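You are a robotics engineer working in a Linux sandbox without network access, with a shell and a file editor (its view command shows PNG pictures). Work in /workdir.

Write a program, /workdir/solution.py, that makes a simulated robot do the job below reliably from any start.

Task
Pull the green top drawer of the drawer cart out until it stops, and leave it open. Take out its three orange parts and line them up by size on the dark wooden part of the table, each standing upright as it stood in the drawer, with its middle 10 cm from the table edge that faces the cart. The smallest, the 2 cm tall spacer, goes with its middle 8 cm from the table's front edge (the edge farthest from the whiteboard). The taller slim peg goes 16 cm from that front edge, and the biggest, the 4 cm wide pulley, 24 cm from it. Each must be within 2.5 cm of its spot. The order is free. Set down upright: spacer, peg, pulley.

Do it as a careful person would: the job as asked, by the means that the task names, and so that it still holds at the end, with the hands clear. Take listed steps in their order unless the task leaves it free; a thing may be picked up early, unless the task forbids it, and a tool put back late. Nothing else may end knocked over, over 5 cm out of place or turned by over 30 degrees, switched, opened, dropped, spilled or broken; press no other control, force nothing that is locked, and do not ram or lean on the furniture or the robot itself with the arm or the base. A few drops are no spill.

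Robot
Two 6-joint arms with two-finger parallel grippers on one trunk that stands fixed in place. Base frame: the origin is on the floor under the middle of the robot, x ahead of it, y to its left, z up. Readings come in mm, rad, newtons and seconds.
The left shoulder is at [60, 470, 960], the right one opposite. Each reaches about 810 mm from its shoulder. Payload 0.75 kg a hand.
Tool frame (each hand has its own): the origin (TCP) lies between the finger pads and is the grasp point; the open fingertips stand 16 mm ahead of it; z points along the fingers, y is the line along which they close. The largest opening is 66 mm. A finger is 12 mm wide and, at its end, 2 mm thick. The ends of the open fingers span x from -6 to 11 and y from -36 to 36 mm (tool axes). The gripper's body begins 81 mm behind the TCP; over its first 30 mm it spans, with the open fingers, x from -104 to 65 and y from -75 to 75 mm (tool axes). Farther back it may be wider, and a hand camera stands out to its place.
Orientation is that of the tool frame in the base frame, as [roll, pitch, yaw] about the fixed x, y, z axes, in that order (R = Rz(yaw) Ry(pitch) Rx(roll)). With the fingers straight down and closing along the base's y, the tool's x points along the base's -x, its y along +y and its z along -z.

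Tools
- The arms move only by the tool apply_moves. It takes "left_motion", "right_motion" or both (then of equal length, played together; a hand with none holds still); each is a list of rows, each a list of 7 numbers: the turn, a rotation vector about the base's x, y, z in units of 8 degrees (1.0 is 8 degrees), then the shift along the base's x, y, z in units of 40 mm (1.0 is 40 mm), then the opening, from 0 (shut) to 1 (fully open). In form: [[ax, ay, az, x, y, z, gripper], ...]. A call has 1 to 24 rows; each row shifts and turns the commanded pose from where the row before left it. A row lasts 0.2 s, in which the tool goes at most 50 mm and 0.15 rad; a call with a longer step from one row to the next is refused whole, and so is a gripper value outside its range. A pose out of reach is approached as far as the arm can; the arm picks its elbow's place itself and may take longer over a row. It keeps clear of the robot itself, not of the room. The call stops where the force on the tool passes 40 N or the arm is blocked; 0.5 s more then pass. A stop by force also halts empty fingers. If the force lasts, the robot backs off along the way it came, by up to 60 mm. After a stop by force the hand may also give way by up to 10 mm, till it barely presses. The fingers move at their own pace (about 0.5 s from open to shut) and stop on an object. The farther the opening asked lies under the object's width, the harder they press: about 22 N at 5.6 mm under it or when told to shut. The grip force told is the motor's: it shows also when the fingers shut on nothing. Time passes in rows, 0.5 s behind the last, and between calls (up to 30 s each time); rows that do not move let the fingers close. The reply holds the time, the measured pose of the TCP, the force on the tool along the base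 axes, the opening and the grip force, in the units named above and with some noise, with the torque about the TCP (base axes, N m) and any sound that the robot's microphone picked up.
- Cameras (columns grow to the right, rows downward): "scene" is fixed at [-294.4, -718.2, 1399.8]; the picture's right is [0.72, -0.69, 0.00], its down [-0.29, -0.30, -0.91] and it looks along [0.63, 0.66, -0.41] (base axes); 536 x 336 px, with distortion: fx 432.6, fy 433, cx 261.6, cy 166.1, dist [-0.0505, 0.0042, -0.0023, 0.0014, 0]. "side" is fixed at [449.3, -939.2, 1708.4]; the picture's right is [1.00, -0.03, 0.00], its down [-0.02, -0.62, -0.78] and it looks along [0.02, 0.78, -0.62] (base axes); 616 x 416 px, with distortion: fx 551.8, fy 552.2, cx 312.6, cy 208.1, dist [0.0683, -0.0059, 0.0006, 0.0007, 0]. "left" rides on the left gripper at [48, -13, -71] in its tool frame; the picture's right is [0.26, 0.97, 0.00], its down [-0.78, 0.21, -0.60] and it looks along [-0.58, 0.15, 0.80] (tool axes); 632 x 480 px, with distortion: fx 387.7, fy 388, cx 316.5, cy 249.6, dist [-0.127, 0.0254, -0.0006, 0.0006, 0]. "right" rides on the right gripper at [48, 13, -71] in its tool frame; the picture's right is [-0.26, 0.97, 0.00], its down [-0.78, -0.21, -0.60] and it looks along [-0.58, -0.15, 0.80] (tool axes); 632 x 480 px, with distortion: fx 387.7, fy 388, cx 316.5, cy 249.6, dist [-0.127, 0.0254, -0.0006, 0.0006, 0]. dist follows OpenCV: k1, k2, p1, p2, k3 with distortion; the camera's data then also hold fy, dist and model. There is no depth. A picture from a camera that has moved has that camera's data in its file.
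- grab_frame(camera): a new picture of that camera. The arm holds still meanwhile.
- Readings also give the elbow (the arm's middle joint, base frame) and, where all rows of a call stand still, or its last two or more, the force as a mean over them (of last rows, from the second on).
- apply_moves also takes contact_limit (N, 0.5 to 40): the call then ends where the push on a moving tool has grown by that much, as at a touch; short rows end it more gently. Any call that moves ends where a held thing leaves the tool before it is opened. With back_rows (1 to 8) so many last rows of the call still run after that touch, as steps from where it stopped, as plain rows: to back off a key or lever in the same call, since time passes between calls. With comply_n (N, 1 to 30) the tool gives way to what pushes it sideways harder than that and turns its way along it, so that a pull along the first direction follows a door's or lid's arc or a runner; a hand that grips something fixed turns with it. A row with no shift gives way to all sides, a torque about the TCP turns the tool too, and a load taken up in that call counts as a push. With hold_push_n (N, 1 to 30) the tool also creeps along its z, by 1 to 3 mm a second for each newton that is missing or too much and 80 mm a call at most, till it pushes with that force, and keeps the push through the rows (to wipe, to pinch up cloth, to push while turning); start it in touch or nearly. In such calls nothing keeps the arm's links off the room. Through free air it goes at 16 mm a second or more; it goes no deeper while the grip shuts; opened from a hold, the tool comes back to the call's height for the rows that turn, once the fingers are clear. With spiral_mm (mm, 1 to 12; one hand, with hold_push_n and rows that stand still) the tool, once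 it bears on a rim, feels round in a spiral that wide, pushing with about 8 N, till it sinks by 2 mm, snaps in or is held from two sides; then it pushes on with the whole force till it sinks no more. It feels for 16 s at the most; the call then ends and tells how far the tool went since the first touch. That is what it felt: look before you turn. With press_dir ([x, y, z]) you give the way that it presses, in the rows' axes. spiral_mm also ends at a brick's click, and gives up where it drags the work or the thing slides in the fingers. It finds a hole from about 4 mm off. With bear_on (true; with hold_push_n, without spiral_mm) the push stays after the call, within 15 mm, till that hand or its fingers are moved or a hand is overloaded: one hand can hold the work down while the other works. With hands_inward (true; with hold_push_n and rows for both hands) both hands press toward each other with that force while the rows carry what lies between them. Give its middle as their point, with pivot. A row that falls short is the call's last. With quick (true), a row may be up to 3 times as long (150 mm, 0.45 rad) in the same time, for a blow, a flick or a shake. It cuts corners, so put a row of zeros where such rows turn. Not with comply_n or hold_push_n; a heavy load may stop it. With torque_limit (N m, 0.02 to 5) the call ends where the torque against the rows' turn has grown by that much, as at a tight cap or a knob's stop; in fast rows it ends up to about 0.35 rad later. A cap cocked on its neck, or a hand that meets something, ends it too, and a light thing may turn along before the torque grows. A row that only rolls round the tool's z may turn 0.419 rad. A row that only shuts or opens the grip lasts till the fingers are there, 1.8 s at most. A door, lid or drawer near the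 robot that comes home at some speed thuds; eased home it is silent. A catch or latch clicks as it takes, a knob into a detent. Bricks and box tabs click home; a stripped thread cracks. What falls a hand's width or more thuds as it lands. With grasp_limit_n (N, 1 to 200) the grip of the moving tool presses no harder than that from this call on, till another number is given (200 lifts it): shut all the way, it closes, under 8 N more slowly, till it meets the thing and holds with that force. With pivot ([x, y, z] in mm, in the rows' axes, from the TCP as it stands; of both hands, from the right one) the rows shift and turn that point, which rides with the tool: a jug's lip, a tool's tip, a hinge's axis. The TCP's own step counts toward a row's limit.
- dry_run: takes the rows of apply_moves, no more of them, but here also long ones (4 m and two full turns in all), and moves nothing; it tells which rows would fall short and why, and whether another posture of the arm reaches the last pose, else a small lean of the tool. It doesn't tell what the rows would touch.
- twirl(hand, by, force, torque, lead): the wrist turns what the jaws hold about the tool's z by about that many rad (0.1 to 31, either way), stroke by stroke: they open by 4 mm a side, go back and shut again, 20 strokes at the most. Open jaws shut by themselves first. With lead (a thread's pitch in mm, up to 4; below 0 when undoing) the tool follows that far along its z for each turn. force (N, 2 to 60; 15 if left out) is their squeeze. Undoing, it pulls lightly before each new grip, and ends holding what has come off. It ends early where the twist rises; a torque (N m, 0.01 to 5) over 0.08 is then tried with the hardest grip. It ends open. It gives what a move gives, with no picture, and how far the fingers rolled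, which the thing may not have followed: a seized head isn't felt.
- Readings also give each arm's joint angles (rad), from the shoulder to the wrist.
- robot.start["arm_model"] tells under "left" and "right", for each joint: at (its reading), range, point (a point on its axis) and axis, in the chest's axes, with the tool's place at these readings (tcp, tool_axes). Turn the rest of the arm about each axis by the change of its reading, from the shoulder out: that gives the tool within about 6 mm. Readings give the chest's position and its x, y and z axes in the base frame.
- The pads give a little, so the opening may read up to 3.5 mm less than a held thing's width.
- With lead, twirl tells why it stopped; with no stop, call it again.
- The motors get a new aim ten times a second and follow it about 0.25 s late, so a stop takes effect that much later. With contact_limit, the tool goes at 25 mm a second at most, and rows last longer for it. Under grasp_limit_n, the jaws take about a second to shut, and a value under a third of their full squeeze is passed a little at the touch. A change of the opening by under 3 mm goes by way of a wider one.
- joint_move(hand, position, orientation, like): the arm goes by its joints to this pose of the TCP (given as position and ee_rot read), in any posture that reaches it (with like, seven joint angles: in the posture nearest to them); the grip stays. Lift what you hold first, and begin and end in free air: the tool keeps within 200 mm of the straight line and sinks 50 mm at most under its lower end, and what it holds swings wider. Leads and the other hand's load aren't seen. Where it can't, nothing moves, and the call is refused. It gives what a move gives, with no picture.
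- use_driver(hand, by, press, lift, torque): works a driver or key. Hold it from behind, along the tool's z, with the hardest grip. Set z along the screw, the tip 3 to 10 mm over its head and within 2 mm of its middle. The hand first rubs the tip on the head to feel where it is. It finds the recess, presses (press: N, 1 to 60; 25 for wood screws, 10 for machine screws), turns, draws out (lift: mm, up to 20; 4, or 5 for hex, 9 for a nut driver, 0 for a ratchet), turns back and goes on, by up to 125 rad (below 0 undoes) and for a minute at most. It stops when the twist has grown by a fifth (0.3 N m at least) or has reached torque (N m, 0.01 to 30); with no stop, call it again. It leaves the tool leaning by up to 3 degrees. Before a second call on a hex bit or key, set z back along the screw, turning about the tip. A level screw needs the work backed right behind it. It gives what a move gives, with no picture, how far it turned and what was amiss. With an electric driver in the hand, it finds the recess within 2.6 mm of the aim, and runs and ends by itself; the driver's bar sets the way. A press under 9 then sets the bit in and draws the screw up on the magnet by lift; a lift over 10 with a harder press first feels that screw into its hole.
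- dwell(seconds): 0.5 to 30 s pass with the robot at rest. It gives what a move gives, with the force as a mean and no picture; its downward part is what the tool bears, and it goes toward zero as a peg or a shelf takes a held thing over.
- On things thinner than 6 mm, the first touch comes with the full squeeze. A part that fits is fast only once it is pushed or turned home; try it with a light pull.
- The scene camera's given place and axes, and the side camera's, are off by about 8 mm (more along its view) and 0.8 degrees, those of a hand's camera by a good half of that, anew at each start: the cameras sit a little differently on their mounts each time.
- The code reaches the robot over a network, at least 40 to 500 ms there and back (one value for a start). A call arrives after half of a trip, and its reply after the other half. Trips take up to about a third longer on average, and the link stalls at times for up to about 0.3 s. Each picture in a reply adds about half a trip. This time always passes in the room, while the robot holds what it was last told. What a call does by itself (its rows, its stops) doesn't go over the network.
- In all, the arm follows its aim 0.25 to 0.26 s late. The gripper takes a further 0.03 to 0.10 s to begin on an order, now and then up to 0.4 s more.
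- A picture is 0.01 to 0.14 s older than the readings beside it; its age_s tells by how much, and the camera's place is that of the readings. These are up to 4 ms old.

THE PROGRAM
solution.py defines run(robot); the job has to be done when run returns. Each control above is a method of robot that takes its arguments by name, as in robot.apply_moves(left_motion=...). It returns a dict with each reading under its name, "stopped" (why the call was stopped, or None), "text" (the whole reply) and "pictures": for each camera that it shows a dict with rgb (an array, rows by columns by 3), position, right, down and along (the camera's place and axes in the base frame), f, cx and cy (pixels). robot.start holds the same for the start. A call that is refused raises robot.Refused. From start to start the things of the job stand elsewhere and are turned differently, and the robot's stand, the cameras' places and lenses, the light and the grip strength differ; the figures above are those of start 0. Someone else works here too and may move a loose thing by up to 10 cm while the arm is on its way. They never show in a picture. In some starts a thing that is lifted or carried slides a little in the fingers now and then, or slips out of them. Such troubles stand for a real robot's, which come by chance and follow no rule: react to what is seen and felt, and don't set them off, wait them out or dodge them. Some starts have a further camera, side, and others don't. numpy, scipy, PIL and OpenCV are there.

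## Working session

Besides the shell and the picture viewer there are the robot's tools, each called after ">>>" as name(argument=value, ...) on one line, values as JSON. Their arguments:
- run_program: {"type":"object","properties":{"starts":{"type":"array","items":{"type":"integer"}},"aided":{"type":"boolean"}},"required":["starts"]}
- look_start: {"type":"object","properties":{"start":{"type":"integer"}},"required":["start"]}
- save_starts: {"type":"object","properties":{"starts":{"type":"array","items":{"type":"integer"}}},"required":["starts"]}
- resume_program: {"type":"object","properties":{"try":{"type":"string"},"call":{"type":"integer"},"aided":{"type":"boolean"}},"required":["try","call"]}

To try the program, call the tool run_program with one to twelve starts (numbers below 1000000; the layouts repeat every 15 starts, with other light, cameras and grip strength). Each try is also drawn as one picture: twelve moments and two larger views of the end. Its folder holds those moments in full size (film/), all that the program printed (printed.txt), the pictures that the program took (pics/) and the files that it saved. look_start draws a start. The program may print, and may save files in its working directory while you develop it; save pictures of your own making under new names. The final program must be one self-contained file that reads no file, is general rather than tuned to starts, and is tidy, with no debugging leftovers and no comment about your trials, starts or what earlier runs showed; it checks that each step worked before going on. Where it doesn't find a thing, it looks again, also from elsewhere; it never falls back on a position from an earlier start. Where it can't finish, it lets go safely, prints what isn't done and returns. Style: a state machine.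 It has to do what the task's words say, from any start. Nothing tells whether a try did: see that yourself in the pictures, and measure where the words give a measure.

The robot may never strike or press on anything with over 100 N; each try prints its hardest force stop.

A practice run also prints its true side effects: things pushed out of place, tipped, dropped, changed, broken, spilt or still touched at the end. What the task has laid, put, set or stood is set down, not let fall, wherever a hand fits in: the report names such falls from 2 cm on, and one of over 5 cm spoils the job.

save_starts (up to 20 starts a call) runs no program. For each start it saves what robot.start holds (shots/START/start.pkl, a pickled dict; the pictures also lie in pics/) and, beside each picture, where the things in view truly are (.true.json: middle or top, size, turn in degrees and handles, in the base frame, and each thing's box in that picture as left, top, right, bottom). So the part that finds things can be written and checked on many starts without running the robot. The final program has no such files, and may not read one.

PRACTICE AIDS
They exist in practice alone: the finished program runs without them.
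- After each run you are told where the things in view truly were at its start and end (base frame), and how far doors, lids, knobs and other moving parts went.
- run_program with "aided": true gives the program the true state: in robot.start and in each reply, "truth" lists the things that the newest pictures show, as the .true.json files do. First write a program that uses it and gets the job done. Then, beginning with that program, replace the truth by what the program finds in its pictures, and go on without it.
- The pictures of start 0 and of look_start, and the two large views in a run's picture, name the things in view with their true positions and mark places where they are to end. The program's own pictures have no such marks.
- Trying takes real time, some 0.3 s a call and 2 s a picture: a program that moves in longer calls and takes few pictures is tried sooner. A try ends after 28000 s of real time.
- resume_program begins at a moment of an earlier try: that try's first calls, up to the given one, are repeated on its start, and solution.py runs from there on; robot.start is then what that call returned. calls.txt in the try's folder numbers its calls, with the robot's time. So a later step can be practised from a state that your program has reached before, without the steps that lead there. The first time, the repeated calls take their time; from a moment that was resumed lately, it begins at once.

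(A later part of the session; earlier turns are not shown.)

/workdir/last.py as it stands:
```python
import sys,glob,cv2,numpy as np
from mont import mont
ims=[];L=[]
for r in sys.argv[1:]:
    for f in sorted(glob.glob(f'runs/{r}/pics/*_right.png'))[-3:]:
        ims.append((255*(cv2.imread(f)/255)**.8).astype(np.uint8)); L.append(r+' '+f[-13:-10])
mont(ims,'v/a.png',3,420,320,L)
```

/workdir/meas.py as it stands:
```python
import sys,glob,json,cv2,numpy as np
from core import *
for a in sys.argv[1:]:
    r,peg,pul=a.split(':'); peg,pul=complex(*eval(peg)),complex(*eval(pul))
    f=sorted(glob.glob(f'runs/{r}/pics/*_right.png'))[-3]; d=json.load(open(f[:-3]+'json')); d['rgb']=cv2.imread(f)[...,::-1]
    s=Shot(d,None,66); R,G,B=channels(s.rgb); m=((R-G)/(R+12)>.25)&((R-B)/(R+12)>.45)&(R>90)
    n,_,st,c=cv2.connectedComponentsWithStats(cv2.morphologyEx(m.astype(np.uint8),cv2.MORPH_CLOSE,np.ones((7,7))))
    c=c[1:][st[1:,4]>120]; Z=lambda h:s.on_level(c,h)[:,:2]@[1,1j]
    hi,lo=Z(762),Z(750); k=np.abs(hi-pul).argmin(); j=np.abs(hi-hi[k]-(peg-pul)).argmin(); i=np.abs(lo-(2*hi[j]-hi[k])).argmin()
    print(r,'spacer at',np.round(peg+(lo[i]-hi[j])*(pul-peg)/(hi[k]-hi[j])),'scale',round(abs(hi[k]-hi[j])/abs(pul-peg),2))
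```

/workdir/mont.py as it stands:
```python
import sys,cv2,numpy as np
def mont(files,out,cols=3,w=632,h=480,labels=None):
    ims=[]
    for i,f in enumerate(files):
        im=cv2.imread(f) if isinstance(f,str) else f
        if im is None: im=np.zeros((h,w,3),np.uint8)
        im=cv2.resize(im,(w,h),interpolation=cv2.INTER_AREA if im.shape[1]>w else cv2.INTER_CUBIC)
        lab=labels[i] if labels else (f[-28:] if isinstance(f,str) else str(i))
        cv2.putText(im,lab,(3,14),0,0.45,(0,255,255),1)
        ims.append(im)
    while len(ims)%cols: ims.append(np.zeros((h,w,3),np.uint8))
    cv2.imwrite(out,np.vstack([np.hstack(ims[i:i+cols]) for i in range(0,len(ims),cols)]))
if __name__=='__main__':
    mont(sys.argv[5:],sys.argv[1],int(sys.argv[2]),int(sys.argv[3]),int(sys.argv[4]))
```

View /workdir/v/a.png

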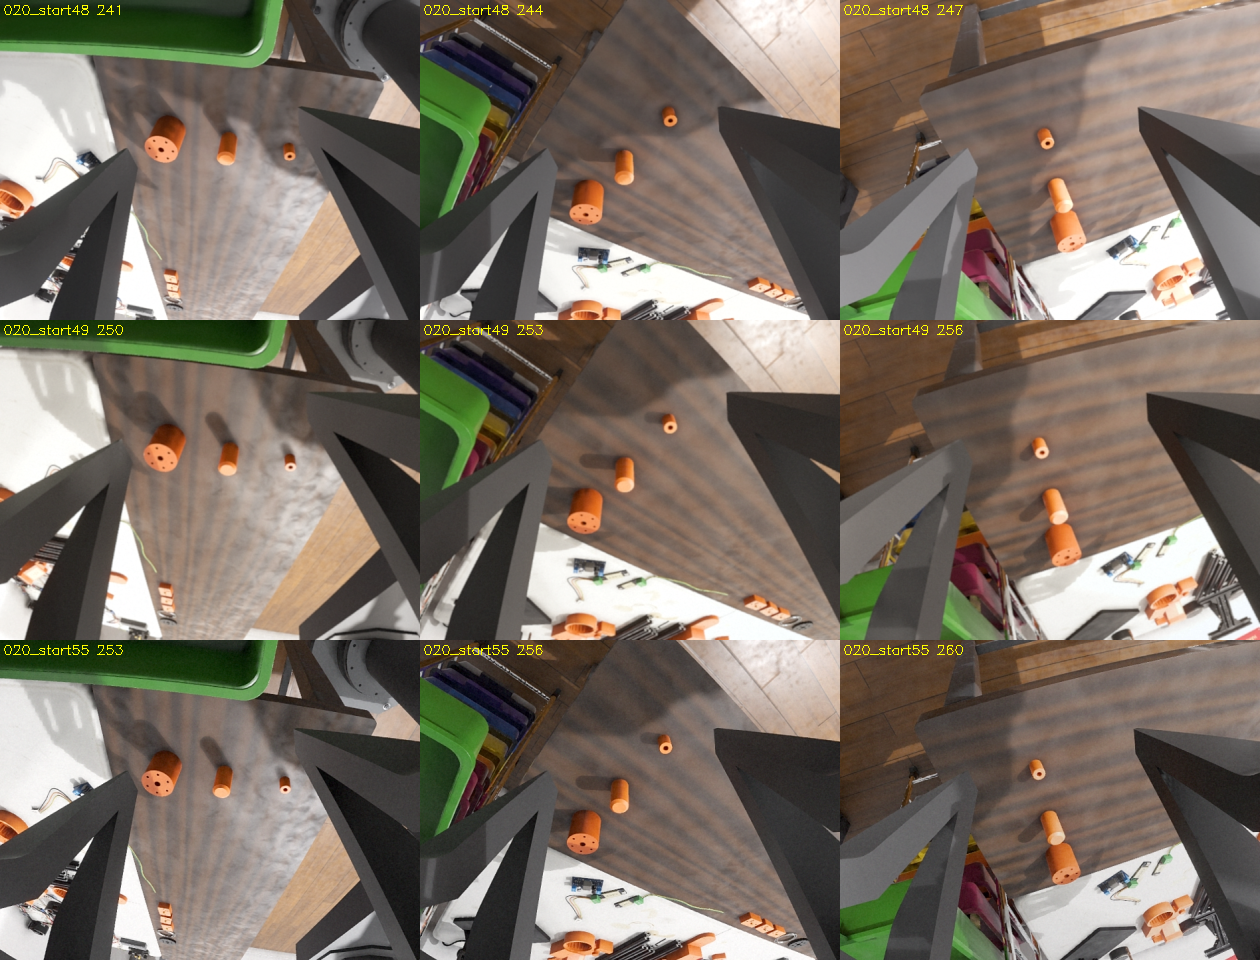

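>>> run_program(starts=[58,59,61,70,1234,20261,77777,450000,999993])

```text
start 58: the program ran to its end; ended at 380 s after 220 calls; force stops 0; side effects: none; picture: runs/021_start58/film.png
truly, at the start (base frame, mm): green cart drawer middle [815.0, -250.0, 800.0], slid to 26.0 (shut 0.0, open 260.0); work table top [762.0, 540.0, 740.0], turned -90.0 degrees; solid printed peg middle [764.0, -308.0, 809.0], turned -18.0 degrees; printed pulley middle [820.0, -204.0, 809.0], turned 59.0 degrees; heat shrink pack middle [717.0, -290.0, 872.0], turned -90.0 degrees; voltage converter board middle [657.0, 126.0, 748.0], turned 118.0 degrees; sticky note block middle [653.0, -175.0, 727.0], turned -82.0 degrees; upper maroon cart drawer middle [729.0, -250.0, 715.0], slid to 112.0 (shut 0.0, open 260.0); bus adapter board middle [662.0, 180.0, 746.0], turned -29.0 degrees; bus adapter board middle [661.0, 230.0, 746.0], turned 164.0 degrees; sanding sheet pack middle [825.0, -205.0, 879.0], turned 180.0 degrees
truly, at the end (base frame, mm): green cart drawer middle [581.0, -250.0, 800.0], slid to 260.0 (shut 0.0, open 260.0); long printed spacer middle [356.0, 31.0, 750.0], turned 155.0 degrees; work table top [762.0, 540.0, 740.0], turned -90.0 degrees; solid printed peg middle [439.0, 32.0, 762.0], turned 82.0 degrees; printed pulley middle [518.0, 32.0, 762.0], turned 63.0 degrees; printed mount block middle [550.0, 520.0, 748.0], turned -87.0 degrees; heat shrink pack middle [717.0, -290.0, 872.0], turned -90.0 degrees; signal wire middle [594.0, 334.0, 741.0]; signal wire middle [596.0, 336.0, 741.0]; printed mount block middle [550.0, 585.0, 748.0], turned -95.0 degrees
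truly, parts that move: green cart drawer slides from 0 (shut) to 260 (open) mm: 26 at the start, 26 to 260 on the way, 260 at the end; upper maroon cart drawer slides from 0 (shut) to 260 (open) mm: 112 at the start, 112 to 112 on the way, 112 at the end; lower maroon cart drawer slides from 0 (shut) to 260 (open) mm: 60 at the start, 60 to 60 on the way, 60 at the end; block three brass insert slides from 0 (shut) to 4 (open) mm: 0 at the start, 0 to 0 on the way, 0 at the end; orange cart drawer slides from 0 (shut) to 260 (open) mm: 0 at the start, 0 to 0 on the way, 0 at the end; yellow cart drawer slides from 0 (shut) to 260 (open) mm: 0 at the start, 0 to 0 on the way, 0 at the end
Done.

start 59: the program ran to its end; ended at 406 s after 225 calls; force stops 0; side effects: none; picture: runs/021_start59/film.png
truly, at the start (base frame, mm): green cart drawer middle [815.0, -300.0, 800.0], slid to 26.0 (shut 0.0, open 260.0); long printed spacer middle [708.0, -249.0, 797.0], turned -98.0 degrees; work table top [763.0, 490.0, 740.0], turned -90.0 degrees; solid printed peg middle [725.0, -297.0, 809.0], turned 151.0 degrees; printed pulley middle [780.0, -234.0, 809.0], turned -154.0 degrees; heat shrink pack middle [717.0, -340.0, 872.0], turned -90.0 degrees; voltage converter board middle [657.0, 76.0, 748.0], turned 118.0 degrees; sticky note block middle [653.0, -225.0, 727.0], turned -82.0 degrees
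truly, at the end (base frame, mm): green cart drawer middle [581.0, -300.0, 800.0], slid to 259.8 (shut 0.0, open 260.0); long printed spacer middle [357.0, -18.0, 750.0], turned -14.0 degrees; work table top [763.0, 490.0, 740.0], turned -90.0 degrees; solid printed peg middle [438.0, -17.0, 762.0], turned 97.0 degrees; printed pulley middle [518.0, -18.0, 762.0], turned 168.0 degrees; printed mount block middle [550.0, 470.0, 748.0], turned -87.0 degrees; printed mount block middle [550.0, 535.0, 748.0], turned -95.0 degrees; heat shrink pack middle [717.0, -340.0, 872.0], turned -90.0 degrees
truly, parts that move: green cart drawer slides from 0 (shut) to 260 (open) mm: 26 at the start, 26 to 260 on the way, 259.8 at the end; upper maroon cart drawer slides from 0 (shut) to 260 (open) mm: 112 at the start, 112 to 112 on the way, 112 at the end; lower maroon cart drawer slides from 0 (shut) to 260 (open) mm: 60 at the start, 60 to 60 on the way, 60 at the end; block three brass insert slides from 0 (shut) to 4 (open) mm: 0 at the start, 0 to 0 on the way, 0 at the end; orange cart drawer slides from 0 (shut) to 260 (open) mm: 0 at the start, 0 to 0 on the way, 0 at the end
Done.

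start 61: the program ran to its end; ended at 409 s after 218 calls; force stops 0; side effects: none; picture: runs/021_start61/film.png
truly, at the start (base frame, mm): green cart drawer middle [815.0, -250.0, 800.0], slid to 26.0 (shut 0.0, open 260.0); work table top [763.0, 540.0, 740.0], turned -90.0 degrees; solid printed peg middle [722.0, -297.0, 809.0], turned 37.0 degrees; printed pulley middle [799.0, -236.0, 809.0], turned -2.0 degrees; heat shrink pack middle [717.0, -290.0, 872.0], turned -90.0 degrees; voltage converter board middle [657.0, 126.0, 748.0], turned 118.0 degrees; bus adapter board middle [662.0, 180.0, 746.0], turned -29.0 degrees; bus adapter board middle [661.0, 230.0, 746.0], turned 164.0 degrees; signal wire middle [594.0, 334.0, 741.0]; signal wire middle [596.0, 336.0, 741.0]; sticky note block middle [653.0, -175.0, 727.0], turned -82.0 degrees
truly, at the end (base frame, mm): green cart drawer middle [581.0, -250.0, 800.0], slid to 260.0 (shut 0.0, open 260.0); long printed spacer middle [361.0, 32.0, 750.0], turned 118.0 degrees; work table top [763.0, 540.0, 740.0], turned -90.0 degrees; solid printed peg middle [440.0, 33.0, 762.0], turned 162.0 degrees; printed pulley middle [518.0, 31.0, 762.0], turned 64.0 degrees; printed mount block middle [550.0, 520.0, 748.0], turned -87.0 degrees; signal wire middle [594.0, 334.0, 741.0]; signal wire middle [596.0, 336.0, 741.0]; heat shrink pack middle [717.0, -290.0, 872.0], turned -90.0 degrees; printed mount block middle [550.0, 585.0, 748.0], turned -95.0 degrees
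truly, parts that move: green cart drawer slides from 0 (shut) to 260 (open) mm: 26 at the start, 26 to 260 on the way, 260 at the end; upper maroon cart drawer slides from 0 (shut) to 260 (open) mm: 112 at the start, 112 to 112 on the way, 112 at the end; lower maroon cart drawer slides from 0 (shut) to 260 (open) mm: 60 at the start, 60 to 60 on the way, 60 at the end; block three brass insert slides from 0 (shut) to 4 (open) mm: 0 at the start, 0 to 0 on the way, 0 at the end; orange cart drawer slides from 0 (shut) to 260 (open) mm: 0 at the start, 0 to 0 on the way, 0 at the end
Done.

start 70: the program ran to its end; ended at 383 s after 226 calls; force stops 0; side effects: none; picture: runs/021_start70/film.png
truly, at the start (base frame, mm): green cart drawer middle [815.0, -200.0, 800.0], slid to 26.0 (shut 0.0, open 260.0); work table top [763.0, 590.0, 740.0], turned -90.0 degrees; solid printed peg middle [762.0, -309.0, 809.0], turned -82.0 degrees; printed pulley middle [793.0, -180.0, 809.0], turned 160.0 degrees; heat shrink pack middle [717.0, -240.0, 872.0], turned -90.0 degrees; sticky note block middle [653.0, -125.0, 727.0], turned -82.0 degrees; voltage converter board middle [657.0, 176.0, 748.0], turned 118.0 degrees; bus adapter board middle [662.0, 230.0, 746.0], turned -29.0 degrees
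truly, at the end (base frame, mm): green cart drawer middle [581.0, -200.0, 800.0], slid to 260.0 (shut 0.0, open 260.0); long printed spacer middle [358.0, 84.0, 750.0], turned 42.0 degrees; work table top [763.0, 590.0, 740.0], turned -90.0 degrees; solid printed peg middle [437.0, 84.0, 762.0], turned 69.0 degrees; printed pulley middle [512.0, 78.0, 762.0], turned 137.0 degrees; heat shrink pack middle [717.0, -240.0, 872.0], turned -90.0 degrees; block three brass insert middle [550.0, 570.0, 757.0], slid to 0.0 (shut 0.0, open 4.0); signal wire middle [594.0, 384.0, 741.0]; signal wire middle [596.0, 386.0, 741.0]; printed mount block middle [550.0, 570.0, 748.0], turned -87.0 degrees
truly, parts that move: green cart drawer slides from 0 (shut) to 260 (open) mm: 26 at the start, 26 to 260 on the way, 260 at the end; block three brass insert slides from 0 (shut) to 4 (open) mm: 0 at the start, 0 to 0 on the way, 0 at the end; upper maroon cart drawer slides from 0 (shut) to 260 (open) mm: 112 at the start, 112 to 112 on the way, 112 at the end; lower maroon cart drawer slides from 0 (shut) to 260 (open) mm: 60 at the start, 60 to 60 on the way, 60 at the end; orange cart drawer slides from 0 (shut) to 260 (open) mm: 0 at the start, 0 to 0 on the way, 0 at the end; yellow cart drawer slides from 0 (shut) to 260 (open) mm: 0 at the start, 0 to 0 on the way, 0 at the end
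Done.

start 1234: the program ran to its end; ended at 404 s after 236 calls; force stops 0; side effects: none; picture: runs/021_start1234/film.png
truly, at the start (base frame, mm): green cart drawer middle [815.0, -200.0, 800.0], slid to 26.0 (shut 0.0, open 260.0); work table top [763.0, 590.0, 740.0], turned -90.0 degrees; solid printed peg middle [756.0, -292.0, 809.0], turned 64.0 degrees; printed pulley middle [795.0, -176.0, 809.0], turned 54.0 degrees; heat shrink pack middle [717.0, -240.0, 872.0], turned -90.0 degrees; voltage converter board middle [657.0, 176.0, 748.0], turned 118.0 degrees; bus adapter board middle [662.0, 230.0, 746.0], turned -29.0 degrees; bus adapter board middle [661.0, 280.0, 746.0], turned 164.0 degrees
truly, at the end (base frame, mm): green cart drawer middle [581.0, -200.0, 800.0], slid to 260.0 (shut 0.0, open 260.0); work table top [763.0, 590.0, 740.0], turned -90.0 degrees; solid printed peg middle [436.0, 83.0, 762.0], turned -154.0 degrees; printed pulley middle [517.0, 80.0, 762.0], turned 41.0 degrees; heat shrink pack middle [717.0, -240.0, 872.0], turned -90.0 degrees; block three brass insert middle [550.0, 570.0, 757.0], slid to 0.0 (shut 0.0, open 4.0); signal wire middle [594.0, 384.0, 741.0]; printed mount block middle [550.0, 570.0, 748.0], turned -87.0 degrees; signal wire middle [596.0, 386.0, 741.0]
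truly, parts that move: green cart drawer slides from 0 (shut) to 260 (open) mm: 26 at the start, 26 to 260 on the way, 260 at the end; block three brass insert slides from 0 (shut) to 4 (open) mm: 0 at the start, 0 to 0 on the way, 0 at the end; upper maroon cart drawer slides from 0 (shut) to 260 (open) mm: 112 at the start, 112 to 112 on the way, 112 at the end; lower maroon cart drawer slides from 0 (shut) to 260 (open) mm: 60 at the start, 60 to 60 on the way, 60 at the end; orange cart drawer slides from 0 (shut) to 260 (open) mm: 0 at the start, 0 to 0 on the way, 0 at the end
Done.

start 20261: the program ran to its end; ended at 382 s after 222 calls; force stops 0; side effects: none; picture: runs/021_start20261/film.png
truly, at the start (base frame, mm): green cart drawer middle [815.0, -200.0, 800.0], slid to 26.0 (shut 0.0, open 260.0); work table top [762.0, 590.0, 740.0], turned -90.0 degrees; solid printed peg middle [752.0, -259.0, 809.0], turned -156.0 degrees; heat shrink pack middle [717.0, -240.0, 872.0], turned -90.0 degrees; voltage converter board middle [657.0, 176.0, 748.0], turned 118.0 degrees; bus adapter board middle [662.0, 230.0, 746.0], turned -29.0 degrees; upper maroon cart drawer middle [729.0, -200.0, 715.0], slid to 112.0 (shut 0.0, open 260.0); bus adapter board middle [661.0, 280.0, 746.0], turned 164.0 degrees; sanding sheet pack middle [825.0, -155.0, 879.0], turned 180.0 degrees
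truly, at the end (base frame, mm): green cart drawer middle [581.0, -200.0, 800.0], slid to 260.0 (shut 0.0, open 260.0); work table top [762.0, 590.0, 740.0], turned -90.0 degrees; solid printed peg middle [435.0, 83.0, 762.0], turned -50.0 degrees; printed pulley middle [516.0, 83.0, 762.0], turned -85.0 degrees; heat shrink pack middle [717.0, -240.0, 872.0], turned -90.0 degrees; signal wire middle [594.0, 384.0, 741.0]; signal wire middle [596.0, 386.0, 741.0]; printed mount block middle [550.0, 570.0, 748.0], turned -87.0 degrees
truly, parts that move: green cart drawer slides from 0 (shut) to 260 (open) mm: 26 at the start, 26 to 260 on the way, 260 at the end; upper maroon cart drawer slides from 0 (shut) to 260 (open) mm: 112 at the start, 112 to 112 on the way, 112 at the end; lower maroon cart drawer slides from 0 (shut) to 260 (open) mm: 60 at the start, 60 to 60 on the way, 60 at the end; orange cart drawer slides from 0 (shut) to 260 (open) mm: 0 at the start, 0 to 0 on the way, 0 at the end; yellow cart drawer slides from 0 (shut) to 260 (open) mm: 0 at the start, 0 to 0 on the way, 0 at the end
Done.

start 77777: the program ran to its end; ended at 406 s after 217 calls; force stops 0; side effects: none; picture: runs/021_start77777/film.png
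truly, at the start (base frame, mm): green cart drawer middle [815.0, -250.0, 800.0], slid to 26.0 (shut 0.0, open 260.0); long printed spacer middle [722.0, -180.0, 797.0], turned 43.0 degrees; work table top [762.0, 540.0, 740.0], turned -90.0 degrees; solid printed peg middle [723.0, -313.0, 809.0], turned 0.0 degrees; printed pulley middle [801.0, -281.0, 809.0], turned -25.0 degrees; heat shrink pack middle [717.0, -290.0, 872.0], turned -90.0 degrees; sticky note block middle [653.0, -175.0, 727.0], turned -82.0 degrees
truly, at the end (base frame, mm): green cart drawer middle [581.0, -250.0, 800.0], slid to 259.9 (shut 0.0, open 260.0); long printed spacer middle [358.0, 33.0, 750.0], turned -10.0 degrees; work table top [762.0, 540.0, 740.0], turned -90.0 degrees; solid printed peg middle [438.0, 32.0, 762.0], turned 149.0 degrees; printed pulley middle [517.0, 32.0, 762.0], turned 67.0 degrees; printed mount block middle [550.0, 520.0, 748.0], turned -87.0 degrees; heat shrink pack middle [717.0, -290.0, 872.0], turned -90.0 degrees; signal wire middle [594.0, 334.0, 741.0]; signal wire middle [596.0, 336.0, 741.0]; printed mount block middle [550.0, 585.0, 748.0], turned -95.0 degrees
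truly, parts that move: green cart drawer slides from 0 (shut) to 260 (open) mm: 26 at the start, 26 to 260 on the way, 259.9 at the end; upper maroon cart drawer slides from 0 (shut) to 260 (open) mm: 112 at the start, 112 to 112 on the way, 112 at the end; lower maroon cart drawer slides from 0 (shut) to 260 (open) mm: 60 at the start, 60 to 60 on the way, 60 at the end; block three brass insert slides from 0 (shut) to 4 (open) mm: 0 at the start, 0 to 0 on the way, 0 at the end; orange cart drawer slides from 0 (shut) to 260 (open) mm: 0 at the start, 0 to 0 on the way, 0 at the end; yellow cart drawer slides from 0 (shut) to 260 (open) mm: 0 at the start, 0 to 0 on the way, 0 at the end
Done.

start 450000: the program ran to its end; ended at 424 s after 225 calls; force stops 0; side effects: none; picture: runs/021_start450000/film.png
truly, at the start (base frame, mm): green cart drawer middle [865.0, -250.0, 800.0], slid to 26.0 (shut 0.0, open 260.0); work table top [813.0, 540.0, 740.0], turned -90.0 degrees; solid printed peg middle [761.0, -239.0, 809.0], turned -69.0 degrees; printed pulley middle [820.0, -192.0, 809.0], turned -92.0 degrees; heat shrink pack middle [767.0, -290.0, 872.0], turned -90.0 degrees
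truly, at the end (base frame, mm): green cart drawer middle [631.0, -250.0, 800.0], slid to 260.0 (shut 0.0, open 260.0); long printed spacer middle [406.0, 31.0, 750.0], turned -76.0 degrees; work table top [813.0, 540.0, 740.0], turned -90.0 degrees; solid printed peg middle [489.0, 32.0, 762.0], turned -150.0 degrees; printed pulley middle [565.0, 30.0, 762.0], turned -159.0 degrees
truly, parts that move: green cart drawer slides from 0 (shut) to 260 (open) mm: 26 at the start, 26 to 260 on the way, 260 at the end; upper maroon cart drawer slides from 0 (shut) to 260 (open) mm: 112 at the start, 112 to 112 on the way, 112 at the end; block three brass insert slides from 0 (shut) to 4 (open) mm: 0 at the start, 0 to 0 on the way, 0 at the end; lower maroon cart drawer slides from 0 (shut) to 260 (open) mm: 60 at the start, 60 to 60 on the way, 60 at the end; orange cart drawer slides from 0 (shut) to 260 (open) mm: 0 at the start, 0 to 0 on the way, 0 at the end
Done.

start 999993: the program ran to its end; ended at 384 s after 221 calls; force stops 0; side effects: none; picture: runs/021_start999993/film.png
truly, at the start (base frame, mm): green cart drawer middle [815.0, -250.0, 800.0], slid to 26.0 (shut 0.0, open 260.0); work table top [763.0, 540.0, 740.0], turned -90.0 degrees; solid printed peg middle [753.0, -339.0, 809.0], turned 27.0 degrees; heat shrink pack middle [717.0, -290.0, 872.0], turned -90.0 degrees
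truly, at the end (base frame, mm): green cart drawer middle [581.0, -250.0, 800.0], slid to 260.0 (shut 0.0, open 260.0); long printed spacer middle [357.0, 36.0, 750.0], turned 44.0 degrees; work table top [763.0, 540.0, 740.0], turned -90.0 degrees; solid printed peg middle [439.0, 33.0, 762.0], turned 123.0 degrees; printed pulley middle [518.0, 32.0, 762.0], turned 121.0 degrees; heat shrink pack middle [717.0, -290.0, 872.0], turned -90.0 degrees; printed mount block middle [550.0, 520.0, 748.0], turned -87.0 degrees; signal wire middle [594.0, 334.0, 741.0]; signal wire middle [596.0, 336.0, 741.0]; printed mount block middle [550.0, 585.0, 748.0], turned -95.0 degrees
truly, parts that move: green cart drawer slides from 0 (shut) to 260 (open) mm: 26 at the start, 26 to 260 on the way, 260 at the end; upper maroon cart drawer slides from 0 (shut) to 260 (open) mm: 112 at the start, 112 to 112 on the way, 112 at the end; lower maroon cart drawer slides from 0 (shut) to 260 (open) mm: 60 at the start, 60 to 60 on the way, 60 at the end; block three brass insert slides from 0 (shut) to 4 (open) mm: 0 at the start, 0 to 0 on the way, 0 at the end; orange cart drawer slides from 0 (shut) to 260 (open) mm: 0 at the start, 0 to 0 on the way, 0 at the end; yellow cart drawer slides from 0 (shut) to 260 (open) mm: 0 at the start, 0 to 0 on the way, 0 at the end
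Done.
```

```bash
cd /workdir && cmp final.py solution.py && wc -l solution.py && grep -nE 'open\(|pickle|truth|imwrite|print\(|TODO|trial run|start [0-9]' solution.py | cut -c1-140; python3 - <<'E'
import ast,re,collections
s=open('solution.py').read(); t=ast.parse(s); c=collections.Counter(re.findall(r'\w+',s))
names=[n.name for n in ast.walk(t) if isinstance(n,(ast.FunctionDef,ast.ClassDef))]+[n.id for n in ast.walk(t) if isinstance(n,ast.Name) and isinstance(n.ctx,ast.Store)]+[a.asname or a.name for n in ast.walk(t) if isinstance(n,(ast.Import,ast.ImportFrom)) for a in n.names]
print('used once:',sorted({n for n in names if c[n]==1 and not c[n.upper()]}))
E
```

```text
1362 solution.py
1066:                print(f"{state.name}: {trouble}")
1357:        print("Not done: " + "; ".join(undone) + "." if undone else "Done.")
used once: []
```

```bash
cd /workdir && python3 last.py 021_start1234 021_start20261 && python3 meas.py 021_start1234:436,83:517,80 021_start20261:435,83:516,83
```

```text
021_start1234 spacer at (362+93j) scale 1.03
021_start20261 spacer at (364+85j) scale 1.16
```

View /workdir/v/a.png

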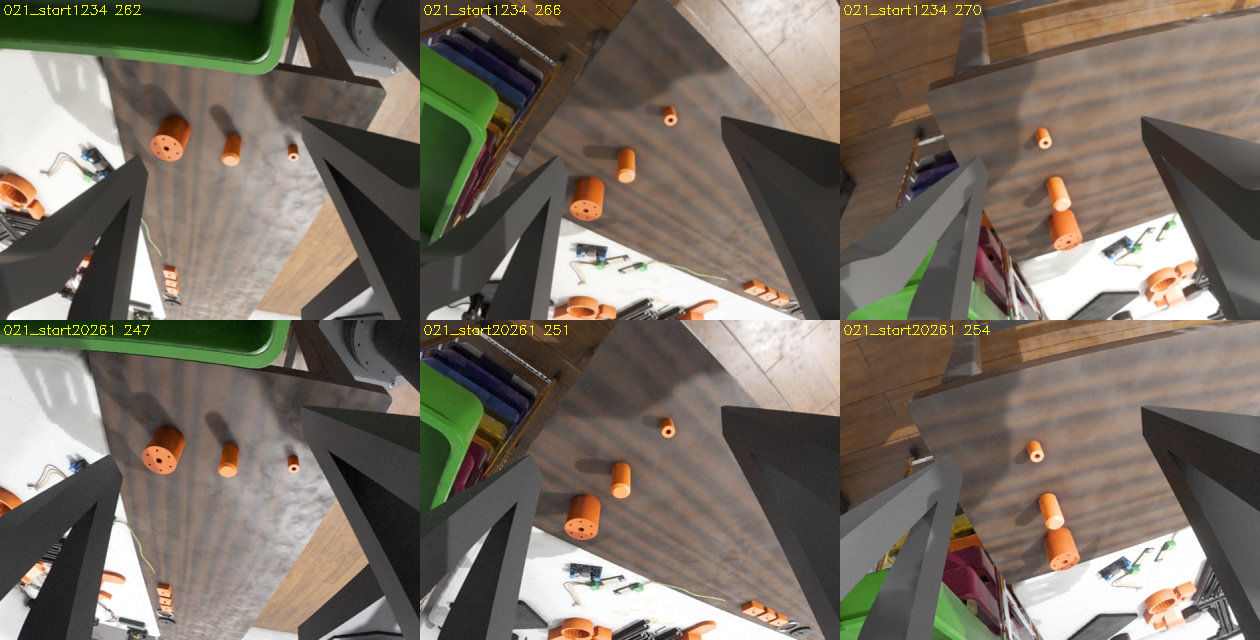

